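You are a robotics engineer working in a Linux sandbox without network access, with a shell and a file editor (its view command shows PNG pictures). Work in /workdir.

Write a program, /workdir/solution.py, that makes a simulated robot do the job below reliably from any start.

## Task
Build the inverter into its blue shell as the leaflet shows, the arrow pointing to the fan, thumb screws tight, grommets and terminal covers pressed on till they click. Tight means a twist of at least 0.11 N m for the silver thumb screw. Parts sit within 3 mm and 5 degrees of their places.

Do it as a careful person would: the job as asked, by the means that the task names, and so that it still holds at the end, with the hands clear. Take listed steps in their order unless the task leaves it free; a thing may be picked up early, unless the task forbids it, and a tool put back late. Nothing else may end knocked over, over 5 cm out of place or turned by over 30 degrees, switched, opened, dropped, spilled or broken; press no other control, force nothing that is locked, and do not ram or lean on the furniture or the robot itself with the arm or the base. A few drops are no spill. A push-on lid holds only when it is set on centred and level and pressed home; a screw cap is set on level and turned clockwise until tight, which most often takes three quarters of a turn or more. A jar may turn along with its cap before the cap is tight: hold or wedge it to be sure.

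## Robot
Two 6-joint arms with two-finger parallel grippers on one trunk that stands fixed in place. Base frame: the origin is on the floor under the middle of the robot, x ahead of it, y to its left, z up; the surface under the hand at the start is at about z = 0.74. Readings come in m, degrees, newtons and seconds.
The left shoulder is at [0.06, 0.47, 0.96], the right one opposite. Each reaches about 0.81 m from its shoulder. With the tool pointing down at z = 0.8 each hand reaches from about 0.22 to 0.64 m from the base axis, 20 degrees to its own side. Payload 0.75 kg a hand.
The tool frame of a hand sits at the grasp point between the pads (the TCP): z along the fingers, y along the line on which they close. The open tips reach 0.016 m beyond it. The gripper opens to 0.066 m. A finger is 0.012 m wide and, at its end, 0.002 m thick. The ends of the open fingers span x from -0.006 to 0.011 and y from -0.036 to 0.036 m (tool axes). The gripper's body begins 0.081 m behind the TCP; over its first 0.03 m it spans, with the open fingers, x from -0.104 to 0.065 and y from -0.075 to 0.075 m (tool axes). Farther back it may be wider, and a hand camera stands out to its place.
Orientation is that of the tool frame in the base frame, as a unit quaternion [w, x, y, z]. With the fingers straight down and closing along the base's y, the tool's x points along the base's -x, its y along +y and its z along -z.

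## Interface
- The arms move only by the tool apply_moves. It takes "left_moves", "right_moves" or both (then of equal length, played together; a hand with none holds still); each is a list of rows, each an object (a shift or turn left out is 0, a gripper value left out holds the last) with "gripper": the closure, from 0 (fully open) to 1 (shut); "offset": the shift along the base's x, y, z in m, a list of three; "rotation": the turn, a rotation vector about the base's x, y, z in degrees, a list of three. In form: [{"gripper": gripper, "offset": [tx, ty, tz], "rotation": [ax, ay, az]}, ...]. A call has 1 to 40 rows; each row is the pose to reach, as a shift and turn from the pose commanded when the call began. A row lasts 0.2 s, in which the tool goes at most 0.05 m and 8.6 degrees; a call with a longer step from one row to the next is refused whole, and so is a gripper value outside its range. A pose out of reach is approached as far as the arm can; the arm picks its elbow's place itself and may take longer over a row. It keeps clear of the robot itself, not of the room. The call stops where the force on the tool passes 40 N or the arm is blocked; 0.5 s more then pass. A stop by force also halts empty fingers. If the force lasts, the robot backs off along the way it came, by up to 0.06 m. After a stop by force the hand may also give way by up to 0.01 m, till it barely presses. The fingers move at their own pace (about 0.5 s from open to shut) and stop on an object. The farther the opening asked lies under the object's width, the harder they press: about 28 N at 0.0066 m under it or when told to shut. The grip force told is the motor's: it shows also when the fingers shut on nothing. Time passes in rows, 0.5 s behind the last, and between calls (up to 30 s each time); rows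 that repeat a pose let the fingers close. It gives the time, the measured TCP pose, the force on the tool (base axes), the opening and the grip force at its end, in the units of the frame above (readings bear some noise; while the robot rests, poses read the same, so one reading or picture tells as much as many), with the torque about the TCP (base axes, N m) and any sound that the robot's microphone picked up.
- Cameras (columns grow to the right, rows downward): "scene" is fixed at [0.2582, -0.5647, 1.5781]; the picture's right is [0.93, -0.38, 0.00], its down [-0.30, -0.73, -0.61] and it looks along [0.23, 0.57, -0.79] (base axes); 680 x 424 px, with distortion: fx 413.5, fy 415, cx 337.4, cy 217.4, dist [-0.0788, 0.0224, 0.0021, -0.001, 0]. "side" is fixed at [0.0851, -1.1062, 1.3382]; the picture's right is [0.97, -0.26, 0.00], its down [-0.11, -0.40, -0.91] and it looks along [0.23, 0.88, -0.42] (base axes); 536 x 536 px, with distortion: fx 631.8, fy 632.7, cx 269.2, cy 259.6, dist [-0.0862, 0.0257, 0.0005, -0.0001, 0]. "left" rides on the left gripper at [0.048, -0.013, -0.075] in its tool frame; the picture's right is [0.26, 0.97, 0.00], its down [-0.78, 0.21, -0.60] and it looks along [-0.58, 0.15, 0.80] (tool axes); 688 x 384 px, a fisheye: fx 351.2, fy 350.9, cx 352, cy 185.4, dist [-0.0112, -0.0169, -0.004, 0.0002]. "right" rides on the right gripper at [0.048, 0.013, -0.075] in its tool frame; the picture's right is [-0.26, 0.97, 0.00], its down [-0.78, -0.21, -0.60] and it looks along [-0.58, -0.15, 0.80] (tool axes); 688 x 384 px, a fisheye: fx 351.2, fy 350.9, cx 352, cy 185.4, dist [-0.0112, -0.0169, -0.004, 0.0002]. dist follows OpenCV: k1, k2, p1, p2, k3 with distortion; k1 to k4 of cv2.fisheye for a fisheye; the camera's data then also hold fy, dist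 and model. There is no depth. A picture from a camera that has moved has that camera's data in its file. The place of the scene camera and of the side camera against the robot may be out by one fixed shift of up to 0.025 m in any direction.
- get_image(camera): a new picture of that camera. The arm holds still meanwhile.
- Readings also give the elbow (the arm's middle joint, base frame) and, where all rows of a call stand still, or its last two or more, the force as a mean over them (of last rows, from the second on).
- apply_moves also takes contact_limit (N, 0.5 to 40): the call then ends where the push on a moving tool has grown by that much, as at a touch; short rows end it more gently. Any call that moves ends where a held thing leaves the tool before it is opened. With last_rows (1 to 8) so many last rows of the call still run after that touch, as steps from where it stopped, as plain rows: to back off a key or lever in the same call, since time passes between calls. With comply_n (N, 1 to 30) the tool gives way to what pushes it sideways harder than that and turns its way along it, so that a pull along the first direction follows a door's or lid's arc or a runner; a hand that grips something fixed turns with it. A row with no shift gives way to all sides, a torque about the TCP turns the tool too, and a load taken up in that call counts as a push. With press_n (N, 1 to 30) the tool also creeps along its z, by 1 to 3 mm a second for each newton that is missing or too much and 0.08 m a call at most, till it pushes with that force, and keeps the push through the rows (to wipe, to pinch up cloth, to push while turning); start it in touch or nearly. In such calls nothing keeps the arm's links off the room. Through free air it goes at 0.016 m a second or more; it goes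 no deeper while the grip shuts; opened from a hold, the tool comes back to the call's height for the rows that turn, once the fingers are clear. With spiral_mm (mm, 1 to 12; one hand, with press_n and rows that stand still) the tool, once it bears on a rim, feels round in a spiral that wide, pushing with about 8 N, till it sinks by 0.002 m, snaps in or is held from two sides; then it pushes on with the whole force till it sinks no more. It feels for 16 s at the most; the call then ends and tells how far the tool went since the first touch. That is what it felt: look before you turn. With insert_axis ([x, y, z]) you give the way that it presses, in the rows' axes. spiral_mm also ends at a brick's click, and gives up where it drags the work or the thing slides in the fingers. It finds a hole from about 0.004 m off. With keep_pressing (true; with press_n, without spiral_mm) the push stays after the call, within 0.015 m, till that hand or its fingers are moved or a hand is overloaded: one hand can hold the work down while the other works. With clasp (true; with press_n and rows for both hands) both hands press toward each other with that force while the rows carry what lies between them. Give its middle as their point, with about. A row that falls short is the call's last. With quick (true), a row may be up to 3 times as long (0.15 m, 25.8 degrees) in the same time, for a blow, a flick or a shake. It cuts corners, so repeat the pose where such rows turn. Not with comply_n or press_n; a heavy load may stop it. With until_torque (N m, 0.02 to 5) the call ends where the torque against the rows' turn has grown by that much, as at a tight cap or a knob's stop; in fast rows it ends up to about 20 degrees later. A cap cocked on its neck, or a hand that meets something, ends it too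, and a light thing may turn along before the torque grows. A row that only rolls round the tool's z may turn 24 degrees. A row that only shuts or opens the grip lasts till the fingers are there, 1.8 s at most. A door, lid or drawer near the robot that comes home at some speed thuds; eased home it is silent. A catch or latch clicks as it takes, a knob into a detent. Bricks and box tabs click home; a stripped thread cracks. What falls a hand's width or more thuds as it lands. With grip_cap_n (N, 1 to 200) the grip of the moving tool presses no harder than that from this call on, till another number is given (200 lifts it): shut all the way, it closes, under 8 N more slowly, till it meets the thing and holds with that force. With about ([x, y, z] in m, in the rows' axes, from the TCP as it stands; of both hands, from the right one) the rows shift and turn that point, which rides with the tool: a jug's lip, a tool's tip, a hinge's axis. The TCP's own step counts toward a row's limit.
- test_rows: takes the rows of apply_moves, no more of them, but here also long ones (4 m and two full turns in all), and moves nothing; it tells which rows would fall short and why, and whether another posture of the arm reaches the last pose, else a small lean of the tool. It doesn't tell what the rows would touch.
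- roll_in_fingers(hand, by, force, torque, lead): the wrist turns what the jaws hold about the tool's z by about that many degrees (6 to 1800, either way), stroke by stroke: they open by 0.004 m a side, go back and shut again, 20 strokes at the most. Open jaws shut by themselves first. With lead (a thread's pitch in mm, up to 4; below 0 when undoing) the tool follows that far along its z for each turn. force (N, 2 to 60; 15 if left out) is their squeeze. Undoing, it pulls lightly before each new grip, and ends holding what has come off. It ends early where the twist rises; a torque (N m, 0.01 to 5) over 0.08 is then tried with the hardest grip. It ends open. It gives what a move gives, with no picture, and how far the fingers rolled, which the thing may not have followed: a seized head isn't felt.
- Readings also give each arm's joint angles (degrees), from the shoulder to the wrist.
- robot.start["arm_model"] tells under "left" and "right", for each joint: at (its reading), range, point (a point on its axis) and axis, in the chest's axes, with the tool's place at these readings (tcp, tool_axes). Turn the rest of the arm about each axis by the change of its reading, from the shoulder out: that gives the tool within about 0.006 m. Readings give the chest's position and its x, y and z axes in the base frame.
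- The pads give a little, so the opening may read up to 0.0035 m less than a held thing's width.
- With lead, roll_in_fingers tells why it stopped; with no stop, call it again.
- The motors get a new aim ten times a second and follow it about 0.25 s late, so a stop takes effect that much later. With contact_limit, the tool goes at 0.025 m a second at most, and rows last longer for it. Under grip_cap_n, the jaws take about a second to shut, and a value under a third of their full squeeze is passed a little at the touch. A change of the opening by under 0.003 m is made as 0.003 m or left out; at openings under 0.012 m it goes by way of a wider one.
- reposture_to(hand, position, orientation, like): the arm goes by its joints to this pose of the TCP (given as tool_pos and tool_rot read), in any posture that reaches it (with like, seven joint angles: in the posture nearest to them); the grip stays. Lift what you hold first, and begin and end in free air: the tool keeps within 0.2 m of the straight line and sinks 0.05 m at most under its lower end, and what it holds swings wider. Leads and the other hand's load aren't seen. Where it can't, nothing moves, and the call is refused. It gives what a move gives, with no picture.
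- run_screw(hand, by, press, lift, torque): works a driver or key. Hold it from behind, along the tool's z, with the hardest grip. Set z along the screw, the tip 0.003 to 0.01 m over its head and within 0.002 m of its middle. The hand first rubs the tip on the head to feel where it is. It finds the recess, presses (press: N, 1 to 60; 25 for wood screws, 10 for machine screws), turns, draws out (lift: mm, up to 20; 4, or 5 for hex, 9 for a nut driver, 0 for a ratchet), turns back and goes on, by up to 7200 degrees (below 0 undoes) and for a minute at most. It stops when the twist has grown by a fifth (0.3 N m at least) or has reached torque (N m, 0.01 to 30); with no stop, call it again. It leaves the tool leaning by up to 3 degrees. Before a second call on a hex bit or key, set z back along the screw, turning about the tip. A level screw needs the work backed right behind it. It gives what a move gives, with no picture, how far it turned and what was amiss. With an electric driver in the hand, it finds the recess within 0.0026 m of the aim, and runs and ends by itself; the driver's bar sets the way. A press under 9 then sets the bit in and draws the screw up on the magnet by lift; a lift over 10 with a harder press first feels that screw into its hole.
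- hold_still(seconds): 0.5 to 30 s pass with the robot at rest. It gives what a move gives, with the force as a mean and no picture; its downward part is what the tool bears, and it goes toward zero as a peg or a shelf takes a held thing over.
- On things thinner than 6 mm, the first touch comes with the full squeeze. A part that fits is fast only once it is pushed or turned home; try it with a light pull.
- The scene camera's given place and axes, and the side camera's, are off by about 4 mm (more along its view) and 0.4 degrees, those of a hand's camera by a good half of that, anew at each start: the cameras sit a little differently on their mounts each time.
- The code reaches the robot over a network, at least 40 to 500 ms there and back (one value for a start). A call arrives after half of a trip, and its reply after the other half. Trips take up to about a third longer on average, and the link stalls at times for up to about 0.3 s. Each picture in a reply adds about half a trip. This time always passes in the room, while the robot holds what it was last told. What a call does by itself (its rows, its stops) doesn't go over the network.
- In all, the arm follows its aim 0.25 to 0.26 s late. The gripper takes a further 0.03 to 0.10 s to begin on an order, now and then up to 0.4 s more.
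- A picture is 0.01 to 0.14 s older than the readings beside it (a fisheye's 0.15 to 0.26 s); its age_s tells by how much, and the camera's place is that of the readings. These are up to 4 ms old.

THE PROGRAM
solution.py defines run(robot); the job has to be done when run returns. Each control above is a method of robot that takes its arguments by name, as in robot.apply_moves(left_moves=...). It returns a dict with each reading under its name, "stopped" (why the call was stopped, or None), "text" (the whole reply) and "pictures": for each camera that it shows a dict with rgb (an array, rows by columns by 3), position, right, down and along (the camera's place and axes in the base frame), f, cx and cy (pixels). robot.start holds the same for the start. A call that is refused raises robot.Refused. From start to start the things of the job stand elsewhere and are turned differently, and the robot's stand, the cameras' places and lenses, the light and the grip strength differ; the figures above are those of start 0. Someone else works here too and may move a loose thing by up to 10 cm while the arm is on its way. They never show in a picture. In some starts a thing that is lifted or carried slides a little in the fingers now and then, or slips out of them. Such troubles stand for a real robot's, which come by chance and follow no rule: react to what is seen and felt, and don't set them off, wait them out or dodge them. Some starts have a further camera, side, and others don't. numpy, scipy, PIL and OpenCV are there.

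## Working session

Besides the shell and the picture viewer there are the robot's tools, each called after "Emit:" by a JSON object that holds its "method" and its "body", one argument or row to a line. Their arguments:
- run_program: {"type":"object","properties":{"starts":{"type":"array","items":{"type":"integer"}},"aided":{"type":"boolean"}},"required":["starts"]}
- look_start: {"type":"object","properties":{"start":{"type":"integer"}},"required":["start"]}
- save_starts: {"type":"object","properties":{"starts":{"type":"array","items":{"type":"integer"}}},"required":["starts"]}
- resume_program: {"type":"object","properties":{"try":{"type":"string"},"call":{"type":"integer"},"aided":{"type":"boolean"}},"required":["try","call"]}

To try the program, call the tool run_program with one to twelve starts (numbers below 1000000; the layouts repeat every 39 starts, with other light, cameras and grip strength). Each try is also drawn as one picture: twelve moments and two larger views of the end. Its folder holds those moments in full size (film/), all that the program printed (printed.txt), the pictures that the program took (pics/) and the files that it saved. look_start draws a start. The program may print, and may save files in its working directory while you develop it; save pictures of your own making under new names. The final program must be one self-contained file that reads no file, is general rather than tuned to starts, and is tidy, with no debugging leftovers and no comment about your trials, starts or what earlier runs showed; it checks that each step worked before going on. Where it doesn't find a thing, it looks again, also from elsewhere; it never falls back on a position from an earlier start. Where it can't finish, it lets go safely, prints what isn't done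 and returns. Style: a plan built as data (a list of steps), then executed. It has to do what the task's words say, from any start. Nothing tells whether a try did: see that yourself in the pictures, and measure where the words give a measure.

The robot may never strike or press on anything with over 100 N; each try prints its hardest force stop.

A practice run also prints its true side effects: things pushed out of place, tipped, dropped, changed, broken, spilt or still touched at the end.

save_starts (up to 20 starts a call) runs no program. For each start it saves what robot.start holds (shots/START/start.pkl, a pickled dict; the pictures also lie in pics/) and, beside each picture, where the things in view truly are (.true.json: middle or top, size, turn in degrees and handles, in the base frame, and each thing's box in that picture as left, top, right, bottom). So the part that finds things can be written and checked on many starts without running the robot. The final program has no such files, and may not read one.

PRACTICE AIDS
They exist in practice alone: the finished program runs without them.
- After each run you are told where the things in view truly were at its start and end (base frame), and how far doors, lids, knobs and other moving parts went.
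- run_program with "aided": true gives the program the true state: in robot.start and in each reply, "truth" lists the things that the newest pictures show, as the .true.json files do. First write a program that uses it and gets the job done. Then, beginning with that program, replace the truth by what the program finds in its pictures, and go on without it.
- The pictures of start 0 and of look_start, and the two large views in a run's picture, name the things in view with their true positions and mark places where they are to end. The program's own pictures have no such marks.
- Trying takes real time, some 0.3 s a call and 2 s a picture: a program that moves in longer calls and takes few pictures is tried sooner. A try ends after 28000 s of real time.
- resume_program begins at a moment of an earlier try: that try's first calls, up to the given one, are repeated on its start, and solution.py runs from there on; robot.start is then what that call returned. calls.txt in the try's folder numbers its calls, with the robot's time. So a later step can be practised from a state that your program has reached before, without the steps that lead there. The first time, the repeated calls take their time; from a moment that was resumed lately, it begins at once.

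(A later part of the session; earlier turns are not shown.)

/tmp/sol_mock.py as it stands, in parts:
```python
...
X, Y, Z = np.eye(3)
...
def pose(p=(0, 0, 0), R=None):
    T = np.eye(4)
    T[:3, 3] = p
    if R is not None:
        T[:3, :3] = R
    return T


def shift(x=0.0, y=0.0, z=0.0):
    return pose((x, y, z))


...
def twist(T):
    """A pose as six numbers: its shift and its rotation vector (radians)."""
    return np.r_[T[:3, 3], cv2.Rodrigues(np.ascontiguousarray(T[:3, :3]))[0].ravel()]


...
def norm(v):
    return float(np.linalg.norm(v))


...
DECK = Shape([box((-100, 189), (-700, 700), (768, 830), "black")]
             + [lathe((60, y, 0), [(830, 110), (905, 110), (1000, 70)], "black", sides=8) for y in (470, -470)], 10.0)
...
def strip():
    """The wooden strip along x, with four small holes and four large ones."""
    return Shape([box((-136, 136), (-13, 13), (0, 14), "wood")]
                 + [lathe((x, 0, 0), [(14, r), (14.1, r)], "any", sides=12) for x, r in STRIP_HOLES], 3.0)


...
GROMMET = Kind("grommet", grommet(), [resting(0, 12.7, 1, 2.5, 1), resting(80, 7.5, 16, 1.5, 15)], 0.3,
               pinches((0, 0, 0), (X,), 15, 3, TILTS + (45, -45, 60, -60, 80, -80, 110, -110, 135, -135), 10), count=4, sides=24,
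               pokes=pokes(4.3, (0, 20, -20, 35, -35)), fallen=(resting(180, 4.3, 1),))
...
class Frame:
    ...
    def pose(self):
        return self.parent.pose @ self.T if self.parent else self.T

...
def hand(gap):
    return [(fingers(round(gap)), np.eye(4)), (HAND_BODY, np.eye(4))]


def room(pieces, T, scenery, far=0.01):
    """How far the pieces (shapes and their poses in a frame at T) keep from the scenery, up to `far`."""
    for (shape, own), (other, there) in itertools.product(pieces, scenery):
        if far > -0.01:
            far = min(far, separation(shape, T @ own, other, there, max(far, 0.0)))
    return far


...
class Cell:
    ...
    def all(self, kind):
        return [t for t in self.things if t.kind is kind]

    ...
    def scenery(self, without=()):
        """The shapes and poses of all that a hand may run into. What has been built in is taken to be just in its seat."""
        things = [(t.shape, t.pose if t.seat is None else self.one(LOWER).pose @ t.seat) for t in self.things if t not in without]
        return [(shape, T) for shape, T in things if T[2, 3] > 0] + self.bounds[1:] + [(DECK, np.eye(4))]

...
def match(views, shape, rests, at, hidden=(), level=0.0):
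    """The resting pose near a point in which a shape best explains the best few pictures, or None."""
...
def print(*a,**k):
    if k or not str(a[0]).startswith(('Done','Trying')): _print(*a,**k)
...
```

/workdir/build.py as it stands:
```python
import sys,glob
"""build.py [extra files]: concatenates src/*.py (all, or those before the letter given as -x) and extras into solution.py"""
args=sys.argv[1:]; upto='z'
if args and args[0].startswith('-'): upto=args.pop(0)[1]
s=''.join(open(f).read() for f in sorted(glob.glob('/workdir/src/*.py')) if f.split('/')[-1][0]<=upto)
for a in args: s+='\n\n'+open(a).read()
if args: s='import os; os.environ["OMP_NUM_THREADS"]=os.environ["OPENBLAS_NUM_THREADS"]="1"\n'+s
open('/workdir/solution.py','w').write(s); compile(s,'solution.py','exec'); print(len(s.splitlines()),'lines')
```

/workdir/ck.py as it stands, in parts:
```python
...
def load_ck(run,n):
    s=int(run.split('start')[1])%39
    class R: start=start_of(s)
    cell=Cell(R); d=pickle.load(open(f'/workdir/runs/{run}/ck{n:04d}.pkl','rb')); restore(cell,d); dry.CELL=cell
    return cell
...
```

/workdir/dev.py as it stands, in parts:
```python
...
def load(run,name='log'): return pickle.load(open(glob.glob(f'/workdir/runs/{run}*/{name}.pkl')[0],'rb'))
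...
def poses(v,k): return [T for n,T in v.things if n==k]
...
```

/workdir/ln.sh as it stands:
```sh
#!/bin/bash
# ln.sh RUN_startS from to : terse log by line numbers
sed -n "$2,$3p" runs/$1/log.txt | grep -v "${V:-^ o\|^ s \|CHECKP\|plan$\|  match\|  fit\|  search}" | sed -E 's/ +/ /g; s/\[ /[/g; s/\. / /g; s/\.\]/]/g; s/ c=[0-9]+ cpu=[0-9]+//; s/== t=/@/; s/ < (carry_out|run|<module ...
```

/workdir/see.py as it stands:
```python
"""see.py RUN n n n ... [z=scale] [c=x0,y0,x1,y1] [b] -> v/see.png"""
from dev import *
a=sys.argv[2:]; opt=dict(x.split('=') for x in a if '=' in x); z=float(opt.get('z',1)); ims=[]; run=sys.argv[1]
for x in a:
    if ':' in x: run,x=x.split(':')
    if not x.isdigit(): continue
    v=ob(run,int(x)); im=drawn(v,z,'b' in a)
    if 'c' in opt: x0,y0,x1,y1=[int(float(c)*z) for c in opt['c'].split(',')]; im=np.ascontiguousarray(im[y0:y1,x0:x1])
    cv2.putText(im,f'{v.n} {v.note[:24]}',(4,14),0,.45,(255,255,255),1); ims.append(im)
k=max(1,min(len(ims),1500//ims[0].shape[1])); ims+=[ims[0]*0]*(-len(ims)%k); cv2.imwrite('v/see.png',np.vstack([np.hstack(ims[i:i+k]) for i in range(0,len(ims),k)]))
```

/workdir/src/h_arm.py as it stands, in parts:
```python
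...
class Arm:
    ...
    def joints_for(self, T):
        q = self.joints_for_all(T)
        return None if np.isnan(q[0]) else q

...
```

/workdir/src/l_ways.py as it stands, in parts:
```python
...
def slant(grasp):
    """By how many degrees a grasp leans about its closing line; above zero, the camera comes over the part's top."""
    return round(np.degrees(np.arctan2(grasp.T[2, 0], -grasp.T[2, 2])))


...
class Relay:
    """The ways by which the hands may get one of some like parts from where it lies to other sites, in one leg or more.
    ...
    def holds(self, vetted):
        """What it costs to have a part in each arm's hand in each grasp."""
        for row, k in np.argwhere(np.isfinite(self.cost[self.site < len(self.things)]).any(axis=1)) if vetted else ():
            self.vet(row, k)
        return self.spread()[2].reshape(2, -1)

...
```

```bash
cd /workdir && python build.py >/dev/null; cat > /tmp/deck.py <<'EOF'
from ck import *
cell=load_ck('048_start133',300); g=cell.all(GROMMET)[3]; T0=g.T.copy(); print(g.middle,[a.joints.offset.round(1) for a in cell.arms],[(twist(a.tool.T)*[1e3,1e3,1e3,57,57,57]).round(1) for a in cell.arms])
for x in (.186,.19,.194,.198,.202,.21):
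    g.T=T0.copy(); g.T[0,3]=x
    R=Relay(cell,[g],[]); pre=R.cost.copy(); R.holds(True)
    o=np.argsort(R.cost,axis=None)[:4]; out=[]
    for i in o:
        r,s,k=np.unravel_index(i,R.cost.shape)
        if np.isfinite(R.cost[r,s,k]): T=R.poses[r]@R.grasps[k].T; out.append(f'{"lr"[s]} t{slant(R.grasps[k])} c{R.cost[r,s,k]:.1f} z{T[:3,2].round(2)} q{cell.arms[s].joints_for(T).round()}')
    print(x,np.isfinite(pre).sum(),np.isfinite(R.cost).sum(),out[:2])
EOF
PYTHONPATH=$PYTHONPATH:. python /tmp/deck.py; head -40 exp/body.py; grep -h "take gro.\[\(19\|20\|21\)\|take scr.\[\(19\|20\|21\)" -A6 runs/04*/log.txt | grep "take\|shut\|!!\|TROUB" | cut -c1-170 | head -40
```

```text
[ 0.19 -0.15  0.75] [array([-0.9, -0.2,  0.1,  0.8,  2.7, -0.4]), array([ 0.9,  0. ,  0. , -1.3,  0.3,  2. ])] [array([-0.5,  0.2, -0.6,  0.2, -0.1,  0.1]), array([-0.,  0., -0.,  0., -0., -0.])]
0.186 14 0 []
0.19 18 0 []
0.194 18 0 []
0.198 20 2 ['r t30 c0.6 z[-0.5  -0.   -0.86] q[ 51.  35. 108.  28.  60.  31.]', 'r t-30 c1.0 z[-0.5  -0.   -0.86] q[  52.   33.  109.   29.   60. -148.]']
0.202 22 8 ['r t30 c0.3 z[-0.5  -0.   -0.86] q[ 50.  35. 107.  28.  60.  31.]', 'r t30 c0.5 z[-0.49  0.13 -0.86] q[ 48.  32. 113.  35.  54.  37.]']
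0.21 27 10 ['r t-15 c0.1 z[-0.26 -0.   -0.96] q[  56.   28.  115.   19.   47. -138.]', 'r t30 c0.3 z[-0.49  0.13 -0.86] q[ 47.  33. 112.  35.  55.  37.]']
import pickle
def run(robot):
    cell=Cell(robot); rng=np.random.default_rng(1); out=[]
    for a in cell.arms: a.swing_to(PARKED)
    a=cell.arms[1]; a.swing_to(np.array([45,10,95,0,70,0.]))
    while len(out)<700:
        q=rng.uniform([20,0,30,-90,15,-140],[110,64,150,90,112,140]); T=a.chain.forward(q)
        if not (.19<T[0,3]<.45 and .75<T[2,3]<.93 and T[2,2]<-.35 and T[1,3]<.25): continue
        c=room(hand(30),T,[(DECK,np.eye(4))],.09)
        if not -.008<c<.06: continue
        out.append((q,c,robot.test_rows(right_moves=a.rows_for([q]))['text']))
    pickle.dump(out,open('body.pkl','wb')); print(out[0][2]); print(out[1][2])
== t=2189 c=1012 cpu=375 take scr1[219. -52. 747.] y92 t91 right tilt 90 w 14.8 q [  68.4   36.8   95.8    1.5   47.8 -115.7]
  shut 13.3 [ 0.2  0.1 -0.4 -0.1  0.2 -0.1] scr1[219. -52. 748.] y-91 t91 true[218. -52. 747.] y91.0 t90
== t=2569 c=1210 cpu=404 take scr2[219. -17. 747.] y96 t90 left tilt 90 w 14.8 q [  71.8   46.8   75.7   -0.2   57.9 -103. ]
  shut 13.3 [ 0.1 -0.5 -0.1  0.   0.  -0.2] scr2[219. -18. 747.] y-82 t91 true[217. -17. 747.] y-85.0 t90
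== t=451 c=195 cpu=56 take gro2[217. -41. 749.] y0 t0 left tilt -15 w 15 q [  66.6   51.7   65.6   20.    64.5 -105.4]
  shut 13.0 [ 0.7 -0.5  0.5 -0.4 -0.  -0.3] gro2[217. -41. 749.] y-75 t0 true[219. -43. 749.] y17.0 t0
== t=606 c=265 cpu=73 take gro3[211. 341. 749.] y-0 t0 left tilt 15 w 15 q [ 30.7  14.1 143.7  17.   34.6  19. ]
  shut 13.0 [-0.4  0.1  0.2 -0.3  0.3 -0.1] gro3[211. 341. 749.] y90 t0 true[215. 339. 749.] y-62.0 t0
== t=447 c=227 cpu=62 take gro3[213. 190. 749.] y0 t0 left tilt -15 w 15 q [  53.3   23.1  124.1   21.    38.2 -128.8]
  shut 13.0 [ 0.7  0.4  1.3  0.1 -0.1 -0.1] gro3[213. 190. 749.] y-75 t0 true[220. 190. 749.] y-162.0 t0
== t=577 c=296 cpu=77 take gro1[197.  47. 749.] y0 t0 right tilt -30 w 15 q [  64.8   61.7   50.    27.4   82.3 -120.8]
  shut 12.7 [-0.3 -0.2  1.   1.   0.3  0.3] gro1[197.  47. 749.] y-90 t0 true[203.  47. 749.] y111.0 t0
== t=391 c=201 cpu=55 take gro3[210. -44. 749.] y-0 t0 left tilt -15 w 15 q [  66.8   54.1   60.8   18.7   70.  -117.7]
  shut 13.0 [ 0.2 -1.3  1.  -0.2 -0.1 -0.4] gro3[210. -44. 749.] y-90 t0 true[219. -43. 749.] y17.0 t0
== t=533 c=284 cpu=65 take gro0[210. 339. 749.] y-0 t0 left tilt 30 w 15 q [ 20.3  21.8 137.2  27.1  47.4  16.4]
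  shut 12.8 [-0.6  0.8  0.8  0.3  0.7 -0.3] gro0[210. 339. 749.] y105 t0 true[215. 339. 749.] y-62.0 t0
== t=2220 c=938 cpu=201 take scr2[217. -50. 747.] y90 t90 right tilt 55 w 14.8 q [  56.    50.1   77.3   30.    76.4 -139.2]
  shut 13.3 [-1.1  0.8 -0.4 -0.  -0.1  0.5] scr2[217. -50. 747.] y-90 t91 true[215. -49. 747.] y89.0 t90
== t=309 c=144 cpu=42 take gro1[211. -62. 749.] y0 t0 right tilt -15 w 15 q [  63.3   37.8   94.    18.9   54.9 -128.7]
  shut 12.9 [-0.1 -0.6 -0.6 -0.1 -0.2  0.1] gro1[211. -62. 749.] y-90 t0 true[210. -59. 749.] y-29.0 t0
== t=366 c=168 cpu=80 take gro2[214. -42. 748.] y0 t0 left tilt -15 w 15 q [  66.9   54.    61.1   18.3   69.9 -118.1]
  shut 12.7 [-0.  -0.4  0.5 -0.4  0.   0.1] gro2[214. -42. 749.] y-90 t0 true[219. -43. 749.] y17.0 t0
== t=514 c=250 cpu=96 take gro3[210. 341. 748.] y-0 t0 left tilt 30 w 15 q [ 30.2  24.1 131.7  14.   52.8   7.7]
  shut 12.7 [ 0.4 -0.   0.2 -0.1  0.1 -0.2] gro3[210. 341. 749.] y75 t0 true[215. 339. 749.] y-62.0 t0
== t=434 c=207 cpu=67 take gro3[213. 190. 748.] y-0 t0 left tilt -15 w 15 q [  53.4   23.   124.2   20.8   38.  -128.5]
  shut 12.9 [ 0.3  0.   0.3 -0.1 -0.2 -0.3] gro3[213. 190. 749.] y-75 t0 true[220. 190. 749.] y-162.0 t0
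== t=596 c=294 cpu=79 take gro2[197.  47. 749.] y-0 t0 left tilt -30 w 15 q [  60.8   45.1   84.2   27.3   66.7 -133.3]
  shut 12.9 [ 0.2  0.4  0.2  0.2 -0.1 -0.1] gro2[197.  47. 749.] y-90 t1 true[203.  47. 749.] y111.0 t0
== t=523 c=202 cpu=72 take gro2[215.  45. 749.] y0 t0 right tilt -15 w 15 q [  66.9   55.2   58.3   18.9   74.3 -118.6]
  shut 12.9 [ 0.2  0.1  0.  -0.6 -0.3  0.1] gro2[215.  45. 749.] y-90 t0 true[210.  47. 749.] y29.0 t0
== t=2185 c=1044 cpu=231 take scr1[218. -49. 747.] y90 t90 right tilt 55 w 14.8 q [  55.9   50.1   77.4   29.8   76.  -138.6]
  shut 13.3 [-0.4  0.   0.2 -0.1 -0.1  0.2] scr1[218. -49. 747.] y-90 t91 true[217. -49. 747.] y89.0 t90
```

```bash
cd /workdir && cat > /tmp/deck.py <<'EOF'
from ck import *
cell=load_ck('048_start133',300); g=cell.all(GROMMET)[3]; T0=g.T.copy()
D=[(DECK,np.eye(4))]
g.T[0,3]=.192
R=Relay(cell,[g],[])
for r,s,k in np.argwhere(np.isfinite(R.cost)):
    gr=R.grasps[k]; T=shift(z=.002)@R.poses[r]@gr.T; j,b=hand(gr.opening)
    print("lr"[s],slant(gr),f'{R.cost[r,s,k]:.1f}',T[:3,2].round(2),'jaws',[round(room([j],pose(a)@T,D,.03)*1e3,1) for a in (0*Z,.014*Z,-.02*T[:3,2])],'body',round(room([b],T,D,.05)*1e3,1),'all',round(room([j,b],T,cell.scenery([g])[:-1],.03)*1e3,1))
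EOF
PYTHONPATH=$PYTHONPATH:. python /tmp/deck.py; python see.py 048_start133 26 z=1.6
```

```text
r 45 0.6 [-0.62  0.35 -0.7 ] jaws [np.float64(-3.3), np.float64(-6.8), np.float64(3.3)] body 7.0 all -0.0
r 30 0.3 [-0.49  0.13 -0.86] jaws [np.float64(-2.4), np.float64(-5.2), np.float64(3.4)] body 8.4 all 19.0
r 45 0.6 [-0.69  0.18 -0.7 ] jaws [np.float64(0.3), np.float64(-4.5), np.float64(7.6)] body 18.6 all -6.6
r 30 0.3 [-0.5  -0.   -0.86] jaws [np.float64(1.3), np.float64(-2.0), np.float64(7.0)] body 14.0 all 15.7
r 45 0.6 [-0.71 -0.   -0.7 ] jaws [np.float64(3.2), np.float64(-2.2), np.float64(9.8)] body 19.9 all 2.4
r 30 0.3 [-0.49 -0.13 -0.86] jaws [np.float64(-2.4), np.float64(-5.2), np.float64(3.4)] body 8.3 all -10.8
r 45 0.6 [-0.69 -0.18 -0.7 ] jaws [np.float64(0.3), np.float64(-4.5), np.float64(7.6)] body 18.5 all -20.5
r 45 0.6 [-0.62 -0.35 -0.7 ] jaws [np.float64(-3.3), np.float64(-6.8), np.float64(3.3)] body 7.4 all -17.6
r 0 0.0 [-0. -0. -1.] jaws [np.float64(-25.2), np.float64(-22.1), np.float64(-21.0)] body 2.8 all 26.0
r 0 0.0 [-0. -0. -1.] jaws [np.float64(-24.9), np.float64(-21.6), np.float64(-19.7)] body 5.4 all 28.9
r -45 1.2 [-0.62  0.35 -0.7 ] jaws [np.float64(-2.5), np.float64(-6.8), np.float64(3.3)] body 5.4 all 13.2
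r 0 0.0 [-0. -0. -1.] jaws [np.float64(-23.9), np.float64(-19.5), np.float64(-18.4)] body 13.6 all 30.0
r -30 0.4 [-0.49  0.13 -0.86] jaws [np.float64(-3.0), np.float64(-5.2), np.float64(3.5)] body 14.4 all 20.2
r -45 1.2 [-0.69  0.18 -0.7 ] jaws [np.float64(0.1), np.float64(-4.8), np.float64(7.6)] body 16.9 all 14.0
r 0 0.0 [-0. -0. -1.] jaws [np.float64(-20.5), np.float64(-16.7), np.float64(-15.7)] body 13.6 all 30.0
r -30 0.7 [-0.5  -0.   -0.86] jaws [np.float64(0.3), np.float64(-2.1), np.float64(7.0)] body 21.1 all 20.9
r 0 0.0 [-0. -0. -1.] jaws [np.float64(-23.9), np.float64(-19.5), np.float64(-18.4)] body 13.6 all 30.0
r 0 0.3 [-0. -0. -1.] jaws [np.float64(-25.0), np.float64(-21.6), np.float64(-19.7)] body 6.5 all 29.4
```

View /workdir/v/see.png

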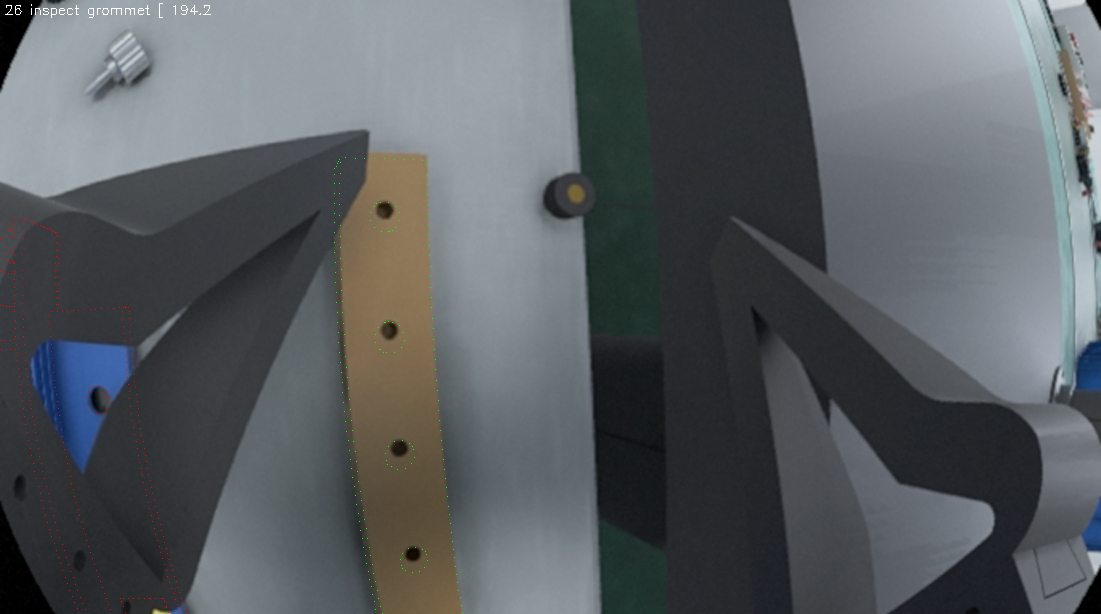

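```bash
cd /workdir && V='^ o\|^ s \|CHECKP\|  search' W=150 ./ln.sh 048_start131 825 935 | grep -v "entered\|sunk\|heard\|inhand\|rub \|touch\|head\|wind\|bore\|torque\|aim" | head -50; ls runs/048_start131/ck*.pkl | xargs -n1 basename | tr '\n' ' '; grep -n "CHECKP" runs/048_start131/log.txt | awk -F: '$1>825 && $1<900'
```

```text
 bears True
@2560 plan
 TROUBLE ('there is no way to bring ',) @ fetch
 located low[428 -61 776] y100 t0 -> low[428 -61 776] y100 t0 true[431 -53 769] y101 t0
@2572 plan
@2572 slide to [0.5 0 ] 105 3
@2572 take low[428 -61 776] y100 t0 right tilt 22 w 41.6 q [38.6 37.7 84.3 21.9 47.8 101.5]
 shut 41.6 [0.8 0.2 0.1 0.1 -0.3 0.2] low[428 -61 776] y100 t0 true[431 -53 769] y101 t0
 located low[453 -6 776] y105 t0 -> low[453 -6 776] y105 t0 true[455 2 769] y106 t0
 slid low[453 -6 776] y105 t0 true[455 2 769] y106 t0
 TROUBLE ('there is no way to bring ',) @ fetch
 located low[453 -6 776] y105 t0 -> low[453 -5 776] y105 t0 true[455 2 769] y106 t0
@2615 plan
@2615 slide to [0.5 0 ] 90 3
@2615 take low[453 -5 776] y105 t0 left tilt -22 w 41.6 q [45.1 49.3 60.3 16.1 53.2 -34.5]
 shut 41.6 [0.9 0.4 0.1 0.2 -0.7 -0.3] low[453 -5 776] y105 t0 true[455 2 769] y106 t0
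 located low[470 20 776] y93 t0 -> low[470 22 776] y93 t0 true[470 27 769] y94 t0
 slid low[470 22 776] y93 t0 true[470 27 769] y94 t0
 TROUBLE ('there is no way to bring ',) @ fetch
 located low[470 22 776] y93 t0 -> low[470 22 776] y93 t0 true[470 27 769] y94 t0
@2666 seek scr1
@2671 inspect thumb screw [616.3 12.3 747.4] -0.0
 match thumb screw 0.94
 fit [0.47] []
 -> scr1[616 10 747] y-157 t90 true[617 18 747] y-64 t90
 sought scr1[616 10 747] y-157 t90 true[617 18 747] y-64 t90
@2681 plan
@2681 slide to [0.4 0.1] 105 6
@2681 take low[470 22 776] y93 t0 left tilt -22 w 41.6 q [40.4 49.9 59.2 21.9 58.1 -53.4]
 shut 41.6 [0.7 0.1 0 -0.7 -0.2 0.1] low[470 22 776] y93 t0 true[470 27 769] y94 t0
 located low[421 62 776] y105 t0 -> low[421 62 776] y105 t0 true[421 67 769] y106 t0
 slid low[421 62 776] y105 t0 true[421 67 769] y106 t0
@2721 take scr1[616 10 747] y-157 t90 left tilt 48 w 0 q [38 66.3 45.8 -2 28 6.8]
 shut 15.5 [0.1 0.5 -0.4 -0.7 -0.5 0.5] scr1[616 10 747] y-157 t90 true[617 18 747] y-64 t90
@2750 bring scr1 to bench [365 -155 747.4] q [62.8 60.9 57.2 -5.8 22.5 11.9]
@2774 seek scr1
@2784 inspect thumb screw [366.9 -162.1 747.4] -0.0
 match thumb screw 0.95
 fit [0.65] []
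 -> scr1[367 -163 747] y179 t90 true[372 -156 747] y2 t90
 sought scr1[367 -163 747] y179 t90 true[372 -156 747] y2 t90
@2787 take scr1[367 -163 747] y179 t90 right tilt -90 w 14.8 q [48.2 36.7 97.1 -3.8 42.7 -42.3]
 shut 13.3 [0 0.4 0.9 -0.1 -0.1 -0.1] scr1[367 -162 747] y-178 t90 true[372 -156 747] y2 t90
@2808 bring scr1 to bench [365 -85 747.4] q [54.9 43.1 83.3 -5.9 50.1 -95.6]
ck0192.pkl ck0255.pkl ck0275.pkl ck0336.pkl ck0399.pkl ck0460.pkl ck0539.pkl ck0566.pkl ck0598.pkl ck0639.pkl ck0654.pkl ck0701.pkl ck0737.pkl ck0766.pkl ck0769.pkl ck0812.pkl ck0931.pkl ck1067.pkl ck1225.pkl ck1230.pkl ck1246.pkl ck1249.pkl ck1265.pkl ck1272.pkl ck1290.pkl ck1458.pkl ck1496.pkl ck1544.pkl 841:CHECKPOINT 1225 2560.5
843:CHECKPOINT 1225 2560.5
847:CHECKPOINT 1230 2571.9
860:CHECKPOINT 1246 2602.6
864:CHECKPOINT 1249 2614.8
876:CHECKPOINT 1265 2652.1
889:CHECKPOINT 1272 2681.2
```

```bash
cd /workdir && V='^ s \|CHECKP\|  search' W=150 ./ln.sh 048_start117 240 400 | grep -v "entered\|sunk\|heard\|rub \|touch\|head\|wind\|bore\|torque\|aim\|  match\|  fit" | grep -v "^ o" | head -60; grep -n "^ o" runs/048_start117/log.txt | awk -F: '$1>244 && $1<316' | cut -c1-100
```

```text
STEP grommet 636
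@636 plan
@636 take liner[472 297 758] y90 t1 left tilt 0 w 0.8 q [23.2 30.8 104.6 3.2 43.9 114.6]
 shut 0.0 [0.5 0.2 -0.1 0 -0.1 0 ] liner[472 297 758] y90 t1 true[475 295 758] y-90 t0
 inhand 0.0 [0.5 0.1 -1.2 1.1 0.1 0.1]
@656 bring liner to seat [445.8 13.5 743.1] q [48.7 61.7 44.2 3.1 77.3 93.4]
 TROUBLE ('the liner has left the fingers',) @ check_load < approach < lay_liner
 located low[446 14 770] y-137 t0 -> low[446 13 770] y-137 t0 true[448 12 769] y-137 t0
@670 seek liner
@673 inspect liner [445.7 100.1 742 ] -0.0
 match liner 0.74
 fit [] [0.35]
 match liner 0.75
 fit [] [0.88]
 -> liner lost true[439 98 760] y-134 t33
@681 inspect liner [437.7 98.1 750.6] 0.0086
 match liner 0.68
 fit [] [0.89]
 match liner 0.74
 fit [0.68] []
 -> liner[436 100 764] y46 t12 true[439 98 760] y-134 t33
 sought liner[436 100 764] y46 t12 true[439 98 760] y-134 t33
@690 plan
@690 take liner[436 100 764] y46 t12 left tilt 0 w 0.8 q [44.8 35.8 96.4 0.5 33.9 -85.3]
 shut 0.0 [-0.7 0.9 0 0.5 -0.1 0.4] liner[436 100 763] y46 t15 true[439 98 760] y-134 t33
 inhand 0.0 [0.7 0 0 0 0.1 0 ]
@709 bring liner to seat [445.8 13.3 743.1] q [49.5 63.1 41.5 2.9 79.5 -85.7]
 TROUBLE ('the liner has left the fingers',) @ check_load < approach < lay_liner
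 located low[446 13 770] y-137 t0 -> low[446 13 770] y-137 t0 true[448 12 769] y-137 t0
@724 seek liner
@728 inspect liner [442.3 99 742 ] -0.0
 match liner 0.81
 fit [] [0.66]
 match liner 0.77
 fit [0.66] []
 -> liner[436 100 765] y46 t15 true[439 98 760] y-134 t33
 sought liner[436 100 765] y46 t15 true[439 98 760] y-134 t33
@736 plan
@736 take liner[436 100 765] y46 t15 left tilt 0 w 0.8 q [40.4 34.7 99.4 4.2 28.9 -92.7]
 shut 0.0 [1 -0.3 0.6 0.1 -0.3 -0.5] liner[436 100 764] y46 t18 true[439 98 760] y-134 t33
 TROUBLE ('the liner has left the fingers',) @ check_load < lift < pick < fetch
 located low[446 13 770] y-137 t0 -> low[446 13 770] y-137 t0 true[448 12 769] y-137 t0
@766 seek liner
@769 inspect liner [443.3 101.3 742 ] -0.0
 match liner 0.8
 fit [] [0.26]
 match liner 0.76
 fit [] [0.72]
 -> liner lost true[439 98 760] y-134 t33
@776 inspect liner [440.3 98.3 750.8] 0.0088
 match liner 0.76
 fit [] [0.35]
 match liner 0.77
 fit [0.67] []
 -> liner[439 95 746] y45 t4 true[439 98 760] y-134 t33
 sought liner[439 95 746] y45 t4 true[439 98 760] y-134 t33
@785 plan
@785 take liner[439 95 746] y45 t4 left tilt 0 w 0.8 q [38.2 45.1 79 8 55.5 81.8]
 shut 0.0 [0.3 -0.4 0 -0.1 -0.4 0.1] liner[439 93 754] y47 t4 true[439 98 760] y-134 t33
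 inhand 0.0 [0.3 0 -0.2 0 -0.4 0 ]
245: o86 l liner:0.95/0.9 board:0.59/0.9 | stand:0.00(19) pad:0.00(62)
246: o87 l liner:0.90/0.3 board:0.52/0.3 | stand:0.00(22) pad:0.00(56)
249: o88 l liner:0.97/1.3 board:0.56/0.2 stand:0.41/0.4 | pad:0.00(63)
252: o89 l strip:1.00/1.0 board:0.69/1.2 | liner:0.00(34) low:0.28(133)
254: o90 l low:0.53/1.3 strip:0.95/1.4 board:0.70/1.2 red:0.94/1.5 gro0:0.78/1.5 gro1:0.85/1.5 gro3:
257: o91 l low:0.55/0.4 strip:0.99/0.4 stand:0.96/0.6 red:1.00/0.5 gro0:0.58/0.4 gro1:0.79/0.4 gro3:
260: o92 l strip:1.00/0.5 stand:0.97/0.2 gro1:0.89/0.2 | low:0.32(373) pad:0.00(42) gro2:0.00(101)
263: o93 l low:0.40/0.7 strip:0.94/1.0 board:0.63/1.0 stand:0.98/1.0 | gro2:0.00(97) gro3:0.44(91)
269: o94 l low:0.46/0.6 strip:1.00/0.7 board:0.70/0.5 stand:0.94/0.6 gro1:0.88/0.7 gro3:0.64/0.7 | p
272: o95 l low:0.44/0.4 strip:0.74/0.6 board:0.37/0.5 stand:0.64/0.8 red:0.99/0.7 gro0:0.74/0.6 | gr
281: o96 l liner:0.59/0.8 low:0.84/0.6 strip:0.97/0.6 board:0.59/0.8 | gro3:0.54(92)
282: o97 l liner:0.72/1.0 low:0.81/0.6 strip:0.96/0.6 board:0.34/0.6 | gro3:0.39(92)
285: o98 l low:0.97/0.4 strip:0.70/0.5 board:0.47/0.6 | liner:0.00(81)
288: o99 l strip:0.98/0.9 fan:0.73/0.7 scr1:0.46/0.6 | liner:0.00(82) low:0.14(86)
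290: o100 l low:0.53/0.6 strip:0.99/0.6 up:0.83/0.5 stand:0.92/0.8 red:1.00/0.6 gro1:0.77/0.7 gro3:0
293: o101 l low:0.52/0.3 strip:0.98/0.3 up:0.71/0.5 stand:0.92/0.3 fan:0.70/0.6 red:0.98/0.5 gro1:0.
296: o102 l low:0.40/0.1 strip:0.99/0.3 board:0.42/0.3 stand:0.78/0.3 red:0.98/0.2 gro0:0.70/0.2 gro
299: o103 l low:0.58/0.3 strip:0.99/0.4 board:0.27/0.3 gro3:0.61/0.5 | gro2:0.00(98)
308: o104 l liner:0.63/0.7 low:0.85/0.7 strip:0.97/0.5 board:0.41/0.5 | gro3:0.41(92)
309: o105 l liner:0.78/1.2 low:0.79/0.4 strip:0.95/0.3 board:0.51/0.7 | gro3:0.28(89)
312: o106 l low:0.93/0.1 strip:0.78/0.3 board:0.53/0.4 | liner:0.00(90)
314: o107 l low:0.51/0.4 strip:0.99/0.3 up:0.67/0.6 stand:0.82/0.9 red:0.98/0.5 gro0:0.58/0.4 gro1:0
```

```bash
cd /workdir && for d in runs/04[0-8]_start*; do awk -v d=$(basename $d) '/^== t=.* (take|bring|poke)/{last=$5" "$6} /TROUBLE.*(left the tool|left the fingers)/{s=$0; sub(/.*@ /,"",s); gsub(/(play|steer|glide|check_load) < /,"",s); split(s,a," < "); print d, last, a[1], a[2], a[3]}' $d/log.txt; done | sed -E 's/\[.*  ?[0-9.]* / /' | awk '{print $1,$3,$4,$5,$6}' | column -c 200; ls -d runs/04[0-8]_start* | wc -l
```

```text
50bash: column: command not found
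awk: fatal: cannot open file `runs/043_start29/log.txt' for reading: No such file or directory
```

```bash
cd /workdir && python - <<'EOF'
import glob,re,os
for d in sorted(glob.glob('runs/0[34][0-9]_start*')):
    if not os.path.exists(d+'/log.txt'): continue
    out=[]; last=''
    for l in open(d+'/log.txt'):
        m=re.match(r'== t=\S+ \S+ \S+ (take|bring|poke) ([a-z]+)\S*( to \w+)?',l)
        if m: last=m[2]+(m[3] or '').replace(' to ','>')[:2]
        if 'TROUBLE' in l and ('left the tool' in l or 'left the fingers' in l):
            fs=[f for f in l.split('@ ')[1].strip().split(' < ') if f not in('play','steer','glide','check_load','go')]; out.append(last+':'+'/'.join(fs[:2]))
    if out: print(d[5:].replace('start',''),' '.join(out))
EOF
```

```text
030_9 liner:pick/fetch
032_3 liner>s:look/approach liner>s:look/approach liner>s:look/approach liner>s:look/approach liner>s:look/approach liner>s:look/approach liner:pick/fetch
032_9 liner>s:look/sink
035_1 scr>s:enter/work_in scr>b:look/approach scr>s:wind/tighten scr>s:wind/tighten
035_12 liner:pick/fetch liner:pick/fetch liner:pick/fetch
035_3 pad>s:travel/approach pad>b:look/approach out:pick/fetch out>b:look/approach scr>s:wind/tighten scr>s:wind/tighten scr>s:wind/tighten
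035_6 scr>s:wind/tighten scr>s:wind/tighten
035_8 liner:pick/fetch
035_9 liner:pick/fetch scr>s:wind/tighten
038_2 scr>s:wind/tighten scr>s:wind/tighten scr>s:wind/tighten scr>s:wind/tighten scr>s:wind/tighten scr>s:wind/tighten
040_12 scr>s:relax/wind scr>s:wind/tighten scr>s:wind/tighten scr>s:wind/tighten scr>s:wind/tighten
040_14 scr>s:wind/tighten
040_21 scr>s:wind/tighten scr>s:wind/tighten scr>s:wind/tighten
040_25 scr>s:wind/tighten
040_3 scr>s:wind/tighten
040_33 scr>s:wind/tighten scr>s:wind/tighten
040_7 up:pick/fetch scr>s:wind/tighten scr>s:relax/wind scr>s:wind/tighten
041_25 scr>s:wind/tighten scr>s:wind/tighten scr>s:wind/tighten
044_49 low:slide/stand_case
044_54 gro>s:travel/approach gro>b:travel/approach
044_70 board:pick/fetch
044_73 low:slide/stand_case low:spy/push
044_75 fan:pick/fetch low:back_out/push_on
047_82 blk>b:travel/approach
047_88 low>b:approach/insert liner>b:approach/insert
048_117 liner>s:approach/lay_liner liner>s:approach/lay_liner liner:lift/pick liner>s:approach/lay_liner liner>s:approach/lay_liner scr>s:draw_back/tighten scr>s:travel/look_at
048_119 low>b:travel/approach
048_124 up:lift/pick up>s:travel/approach
048_129 pad>s:travel/approach scr>s:wind/tighten
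```

```bash
cd /workdir && grep -n "pad" runs/048_start131/log.txt | grep -v "^[0-9]*: o" | sed -E 's/ +/ /g' | cut -c1-170 | tail -9; V='CHECKP' W=150 ./ln.sh 048_start131 1018 1026; V='CHECKP\|  search' W=170 ./ln.sh 048_start124 354 372;  V='^ o\|CHECKP\|  search' W=170 ./ln.sh 048_start124 405 428
```

```text
518: result pad True [ 0.4 0.1 -2.2 0.1 0.1 -0.5] true[644. 409. 742.] y151.0 t180
519:== t=1441 c=676 cpu=162 take pad[650. 400. 739.] y149 t0 left tilt -30 w 20 q [ -0.2 47.8 79.9 33.5 30.4 -52.5]
523: shut 18.8 [-1.2 -0.2 0.9 0.1 0.5 -0.7] pad[650. 400. 740.] y-30 t0 true[644. 409. 742.] y151.0 t180
526:== t=1464 c=688 cpu=162 bring pad to seat [407. -90.1 795.8] q [ 52.8 53.8 56.1 19.3 44.3 -31.8]
536: result pad True [-0.2 -1.2 0.2 0. 0.1 -0.1] TRUEOFF[0.2 0.9 1.8] y0 t180
537:STEP thermal pad 1486
588:== t=1628 c=766 cpu=180 review pad
591: result pad True [-0.6 -0.9 0.1 -0.3 0.1 -0. ] TRUEOFF[0.2 0.9 1.8] y0 t180
1113:FINAL pad TRUEOFF[2.5 2.3 1.8] y-1 t180
 shut 18.1 [-0.7 0.3 0.6 0.1 0 0 ] red[266 -256 750] y135 t0 true[385 -324 749] y-108 t0
 o376 r red:1.00/0.2 rack:0.81/3.7 blk:0.57/2.7 | 
 inhand 18.1 [0 0.8 -0.1 -1 0.1 0 ]
@3101 bring red to seat [480.5 -53.6 785.2] q [33.1 53.1 67 48.5 55.1 -103.2]
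 o377 r red:0.87/0.1 scr2:0.55/0.6 | low:0.14(350) strip:0.11(169) fan:0.12(121) gro0:0.00(25)
 o378 r red:0.85/0.0 scr2:0.46/0.1 | low:0.08(407) strip:0.34(167) fan:0.09(139) gro0:0.00(25)
 TROUBLE ('the case is not where it was',) @ approach < push_on
@3110 put back red [0.1 0.7 -0.1 -1.3 0.1 0 ]
@3110 bring red to bench [505 -120 749.4] q [26.9 50.1 82 58 42.5 -109.8]
 sought scr2[333 132 747] y1 t90 true[339 131 747] y1 t90
@934 take pad[527 249 748] y-91 t5 left tilt -30 w 20 q [36.5 58 57.9 -28.4 77.9 135.8]
 o130 l pad:0.78/5.3 stand:0.87/0.9 | 
 o131 l pad:0.82/0.4 stand:0.78/0.3 | 
 s n=8 left=4.85 [-0.7 0.4 2.9 0.7 0.2 -0.2]
 !! 961.1 stopped in row 1 (left hand)
 TROUBLE ('the left hand was stopped in row 1 (left hand)',) @ play < grip < close_in < pick < fetch
 o132 r low:0.85/1.1 strip:0.67/1.0 up:0.97/0.8 board:0.34/1.1 rack:0.73/1.3 scr0:0.50/0.9 gro1:0.60/1.4 gro2:0.81/1.1 gro3:0.88/1.1 | 
 located low[403 -56 769] y118 t0 -> low[403 -56 769] y119 t0 true[409 -57 769] y118 t0
@972 plan
@972 take pad[526 250 744] y89 t3 left tilt 15 w 60 q [23.9 56.8 56.6 3.7 75.1 22.4]
 o133 l pad:0.95/8.3 stand:0.87/0.9 | 
 TROUBLE ('the thermal pad lies otherwise than it seemed',) @ close_in < pick < shift_part < fetch
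 o134 r low:0.83/0.9 strip:0.68/1.1 up:0.95/0.4 board:0.37/0.9 rack:0.74/0.7 scr0:0.56/0.6 gro1:0.77/1.1 gro2:0.78/1.0 gro3:0.84/0.9 | 
 located low[403 -56 769] y119 t0 -> low[403 -56 769] y119 t0 true[409 -57 769] y118 t0
 result pad True [-0.4 0.8 -1.2 0.4 -0.7 0.4] true[407 399 742] y90 t180
@1070 take pad[399 400 740] y90 t1 left tilt -30 w 20 q [-4.8 28.4 122.6 45.9 39.5 -132.9]
 s n=0 left=3.70 [0.3 0.2 2.2 0.1 0 -0.1]
 shut 18.9 [-1.3 -1.6 2 -0.4 0.2 -0.3] pad[400 397 740] y-89 t1 true[407 399 742] y90 t180
 inhand 18.9 [-1.1 0.1 -1.4 0.2 -1.4 0 ]
@1085 bring pad to seat [387.5 -89.8 795.9] q [59.9 51.6 59.7 0.8 38 -2.2]
 s n=1 left=0.69 [1.2 -0.1 2.7 -0.1 -0.3 0.1]
 s n=1 left=0.94 [0.3 0.5 3.6 0.5 0.3 -0.1]
 entered 0.0 [0.2 0.5 1.3 0.5 0.4 -0.1] F [-0.3 0.2 -1.3] gap 18.9
 sunk True [2.6 0.6 0.5 -0.3 -0.2 -0.5] F [-1.1 0.3 -0.8] gap 18.9
 result pad True [2.7 1 0.2 0 -0.3 -0.6] TO[-1.9 -0.1 1.8] y0 t180
 TROUBLE ('the thermal pad does not sit right',) @ check_fit
 located low[403 -56 770] y119 t0 -> low[403 -56 770] y119 t0 true[409 -57 769] y118 t0
```

```bash
cd /workdir && cat > /tmp/padtrace.py <<'EOF'
import pickle,glob,sys,numpy as np
for d in sorted(glob.glob('runs/04[478]_start*')) if len(sys.argv)<2 else ['runs/'+a for a in sys.argv[1:]]:
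    R=[]
    for f in sorted(glob.glob(d+'/o*.pkl'),key=lambda f:int(f.split('/o')[-1][:-4])):
        o=pickle.load(open(f,'rb')); t={x['name']:x for x in o['truth']}
        L,P,B,U=(t.get(k) for k in('blue lower shell','pink thermal pad','tested circuit board','blue finned upper shell'))
        if not(L and P and U) or np.linalg.norm(np.subtract(U['centre'],L['centre'])[:2])>.01: continue
        a=np.radians(L['yaw']); M=np.array([[np.cos(a),np.sin(a)],[-np.sin(a),np.cos(a)]])
        rel=lambda X: M@np.subtract(X['centre'],L['centre'])[:2]*1e3
        R.append((int(f.split('/o')[-1][:-4]),*(rel(P)-(-22,29.8)),*(rel(B) if B else (np.nan,np.nan)),o['note'][:18]))
    if len(R)<20: continue
    A=np.array([r[1:5] for r in R]); n=len(A)
    print(d[5:],' '.join('%.1f,%.1f'%tuple(np.nanmean(c[:,:2],0)) for c in np.array_split(A,8)),'| board',np.nanmean(A[:10,2:],0).round(1),np.nanmean(A[-10:,2:],0).round(1))
EOF
python /tmp/padtrace.py 2>/dev/null
```

```text
044_start49 -7.1,-15.7 -6.9,-15.7 -6.8,-15.8 -6.1,-16.3 -5.7,-16.2 -5.9,-16.3 -6.0,-16.2 -5.9,-16.3 | board [0. 0.] [ 0.  -0.6]
044_start56 1.1,0.6 1.3,-0.1 1.4,-0.0 -0.5,-1.0 -0.0,-0.6 -0.0,-0.6 -0.2,-0.5 -0.5,-0.4 | board [ 0.6 -0. ] [0. 0.]
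044_start60 -1.8,-15.2 -2.0,-15.4 -2.4,-15.7 -1.7,-15.8 -1.4,-15.8 -0.7,-14.9 -1.0,-15.0 -1.3,-15.7 | board [-0.6  0.9] [-0.   0.3]
044_start62 319.6,-160.8 306.1,-137.0 297.4,-159.8 273.6,-211.1 273.6,-211.1 273.6,-211.1 273.6,-211.1 273.7,-210.9 | board [-0.8  1.2] [-0.6  0.1]
044_start66 -2.5,-0.4 -2.5,-0.4 -2.2,-0.6 -1.4,-0.9 -1.0,-0.9 -0.9,-0.1 -1.1,-0.3 -1.3,-0.4 | board [-1.2 -0.7] [0.1 0.5]
044_start68 -1.1,-0.3 -1.1,-0.3 -0.9,-0.5 -0.4,-0.7 -0.4,-0.6 -0.5,-0.5 -0.7,-0.6 -1.1,-0.2 | board [0. 0.] [-0.2  0.7]
044_start70 -0.1,-1.2 -0.1,-0.9 0.3,-1.5 0.6,-1.7 -0.1,-1.4 0.2,-0.7 0.1,-1.0 0.5,-1.1 | board [0. 0.] [ 0.1 -0. ]
044_start73 -1.9,-15.5 -1.6,-15.8 -1.5,-16.1 -1.4,-16.2 -1.5,-16.2 -2.0,-15.4 -2.0,-15.4 -2.0,-15.4 | board [0. 1.] [0. 0.]
044_start75 -4.0,-8.8 -4.1,-9.3 -4.3,-10.0 -4.2,-10.0 -4.1,-10.4 -4.4,-10.2 -4.8,-11.0 -3.9,-10.8 | board [0. 1.] [-0.1 -0.2]
044_start76 -2.1,-15.9 -2.1,-15.6 -1.7,-15.9 -1.8,-15.8 -1.9,-15.9 -2.0,-16.2 -1.8,-16.6 -2.2,-15.9 | board [-1.  -0.2] [-0.9 -0.2]
047_start101 1.2,0.1 0.7,0.2 0.6,0.6 1.3,1.1 0.7,0.9 0.8,0.8 0.7,0.7 0.3,0.5 | board [ 1.  -0.3] [-0.3  0.2]
047_start103 0.7,0.4 0.5,0.4 0.5,0.4 0.5,0.4 0.5,0.4 0.5,0.4 0.5,0.4 0.5,0.4 | board [0. 0.] [-0.9  1.1]
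047_start104 0.8,0.7 1.1,0.7 0.9,1.0 0.8,0.7 0.9,0.8 0.4,0.9 0.6,0.7 0.5,0.8 | board [0. 0.] [-0.3  0. ]
047_start107 1.8,-0.7 1.0,-0.3 1.2,-0.4 1.8,0.1 1.5,-0.7 1.0,-0.5 0.3,-0.1 0.3,-0.1 | board [ 0.9 -0.5] [0. 0.]
047_start114 0.1,1.0 0.1,0.8 0.4,1.2 -0.3,1.0 -0.3,0.7 0.1,0.9 0.1,0.7 0.1,0.5 | board [ 1. -0.] [0.7 0. ]
047_start115 1.1,-0.3 1.1,-0.3 1.1,-0.3 1.1,-0.3 1.1,-0.3 1.1,-0.3 1.1,-0.3 1.1,-0.3 | board [ 1.  -0.2] [ 1.  -0.2]
047_start82 -2.0,-0.9 -1.3,-1.2 -1.3,-1.2 -1.6,-1.3 -1.5,-1.2 -0.4,-1.5 -0.4,-1.5 -0.9,-1.4 | board [-0. -1.] [ 0.4 -0.2]
047_start84 61.6,163.9 58.8,162.1 48.8,155.0 46.9,154.2 272.2,-55.6 296.1,-89.1 293.1,-90.7 287.7,-102.2 | board [-166.7  265.1] [347.6 123.1]
047_start91 -1.3,-0.8 -1.3,-0.8 -1.3,-0.8 -1.3,-0.8 -1.3,-0.8 -1.3,-0.8 -1.3,-0.8 -1.3,-0.8 | board [0. 0.] [0. 0.]
047_start95 -1.0,-0.1 -1.0,-0.2 -0.8,0.1 -0.5,-0.4 -0.6,-0.4 -0.6,-0.2 -1.0,-0.5 -0.8,-0.4 | board [0. 0.] [-0.  -0.1]
047_start99 -1.0,-1.8 -1.0,-1.8 -1.0,-1.8 -1.0,-1.8 -1.0,-1.8 -1.0,-1.8 -1.0,-1.8 -1.0,-1.8 | board [ 0.3 -1. ] [0. 0.]
048_start117 -2.0,-0.6 -1.5,-3.2 5.8,-14.7 5.4,-15.4 5.5,-16.7 4.8,-16.3 3.9,-16.0 3.9,-16.2 | board [0. 0.] [ 0.3 -0.3]
048_start118 0.0,1.0 -0.1,0.4 0.8,0.3 -0.1,0.8 -0.3,1.0 -0.2,1.1 -0.1,1.0 -0.4,0.6 | board [0. 0.] [0.  0.1]
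048_start119 1.0,-1.1 1.1,-1.1 1.5,-1.2 0.3,-0.4 0.5,-0.5 1.0,-0.5 0.4,-0.4 -0.0,-0.6 | board [0. 0.] [-1. -0.]
048_start120 -2.3,-1.0 -1.8,-0.1 -1.8,-0.1 -2.1,-0.2 -1.7,-1.5 -1.7,-1.4 -1.2,-1.0 -1.2,-1.1 | board [-1.   0.3] [ 0.3 -0.3]
048_start122 -0.0,0.1 0.2,0.3 0.2,0.3 0.4,0.8 0.4,0.5 0.1,0.2 0.3,-0.1 0.3,0.6 | board [-0.7  0.2] [-1.   0.2]
048_start124 -0.3,-1.0 -0.0,-0.9 0.2,-0.9 0.0,-0.8 -0.2,-0.7 -0.5,-0.5 -0.4,-0.6 -0.6,-1.1 | board [-0.9  0.5] [0.  0.3]
048_start125 1.2,1.4 1.1,1.5 0.9,1.2 1.1,1.2 1.5,1.6 1.5,1.6 1.4,1.5 0.8,0.8 | board [0. 0.] [-0.1 -0.6]
048_start126 -1.1,-0.6 -1.3,-0.5 -1.5,-0.1 -1.1,-0.5 -1.2,-0.4 -1.2,-0.7 -1.4,-0.4 -1.4,-0.4 | board [0.4 0.9] [0.1 0.4]
048_start128 -0.0,1.2 0.3,1.0 0.5,0.9 0.9,1.4 0.7,1.1 1.0,1.2 0.4,1.1 0.2,0.7 | board [0. 0.] [-0.1  0.1]
048_start129 0.0,-0.2 -0.2,-0.5 -0.1,-0.4 -0.1,-0.4 -0.1,-0.4 -0.0,-0.4 -0.5,0.1 0.2,-0.3 | board [-0.2 -1. ] [-0.2 -0.6]
048_start131 0.2,0.9 0.2,0.5 0.1,1.2 -0.2,0.9 -0.3,0.4 -0.5,0.6 -0.6,0.7 1.2,1.2 | board [0. 0.] [ 0.9 -0.3]
048_start133 -0.1,-0.1 -0.1,0.3 -0.1,0.7 -0.2,0.1 0.3,0.4 0.5,0.3 0.5,-0.2 0.1,-0.0 | board [0. 0.] [0. 0.]
```

```bash
cd /workdir && V='CHECKP\|^ s' W=150 ./ln.sh 048_start131 1003 1045 | grep "low\|TROU" | cut -c1-120; python see.py 048_start131 377 378
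```

```text
 TROUBLE ('the left hand was stopped in row 14 (left hand): the torque grew by the amount asked',) @ play < wind < tight
 o373 l low:0.96/1.3 stand:0.71/1.0 scr1:0.82/0.9 | 
 o377 r red:0.87/0.1 scr2:0.55/0.6 | low:0.14(350) strip:0.11(169) fan:0.12(121) gro0:0.00(25)
 o378 r red:0.85/0.0 scr2:0.46/0.1 | low:0.08(407) strip:0.34(167) fan:0.09(139) gro0:0.00(25)
 TROUBLE ('the case is not where it was',) @ approach < push_on
 o379 r red:0.87/0.1 low:0.48/5.8 strip:0.81/3.8 | fan:0.14(63) gro0:0.54(56) gro1:0.00(16)
 o380 r red:0.83/0.0 low:0.42/0.6 strip:0.65/0.4 | fan:0.09(33) scr2:0.00(25) gro1:0.02(50)
 o381 r red:0.87/0.0 low:0.42/5.4 strip:0.68/0.5 fan:0.32/3.7 gro1:0.58/4.1 | 
 o382 r low:0.90/7.8 strip:0.72/2.4 fan:0.46/7.7 scr3:0.95/7.8 gro1:0.78/7.8 | rack:0.06(101)
 o383 r low:0.82/1.4 scr2:0.71/1.1 gro1:0.74/1.1 | rack:0.00(17) fan:0.16(49)
 o384 l low:0.94/1.5 strip:0.62/2.0 stand:0.74/1.2 fan:0.91/1.7 scr0:1.00/1.5 scr3:1.00/1.7 gro0:0.86/1.9 gro1:0.78/1.5 
 located low[418 65 776] y106 t0 -> low[418 65 776] y106 t0 true[418 70 769] y108 t0
```

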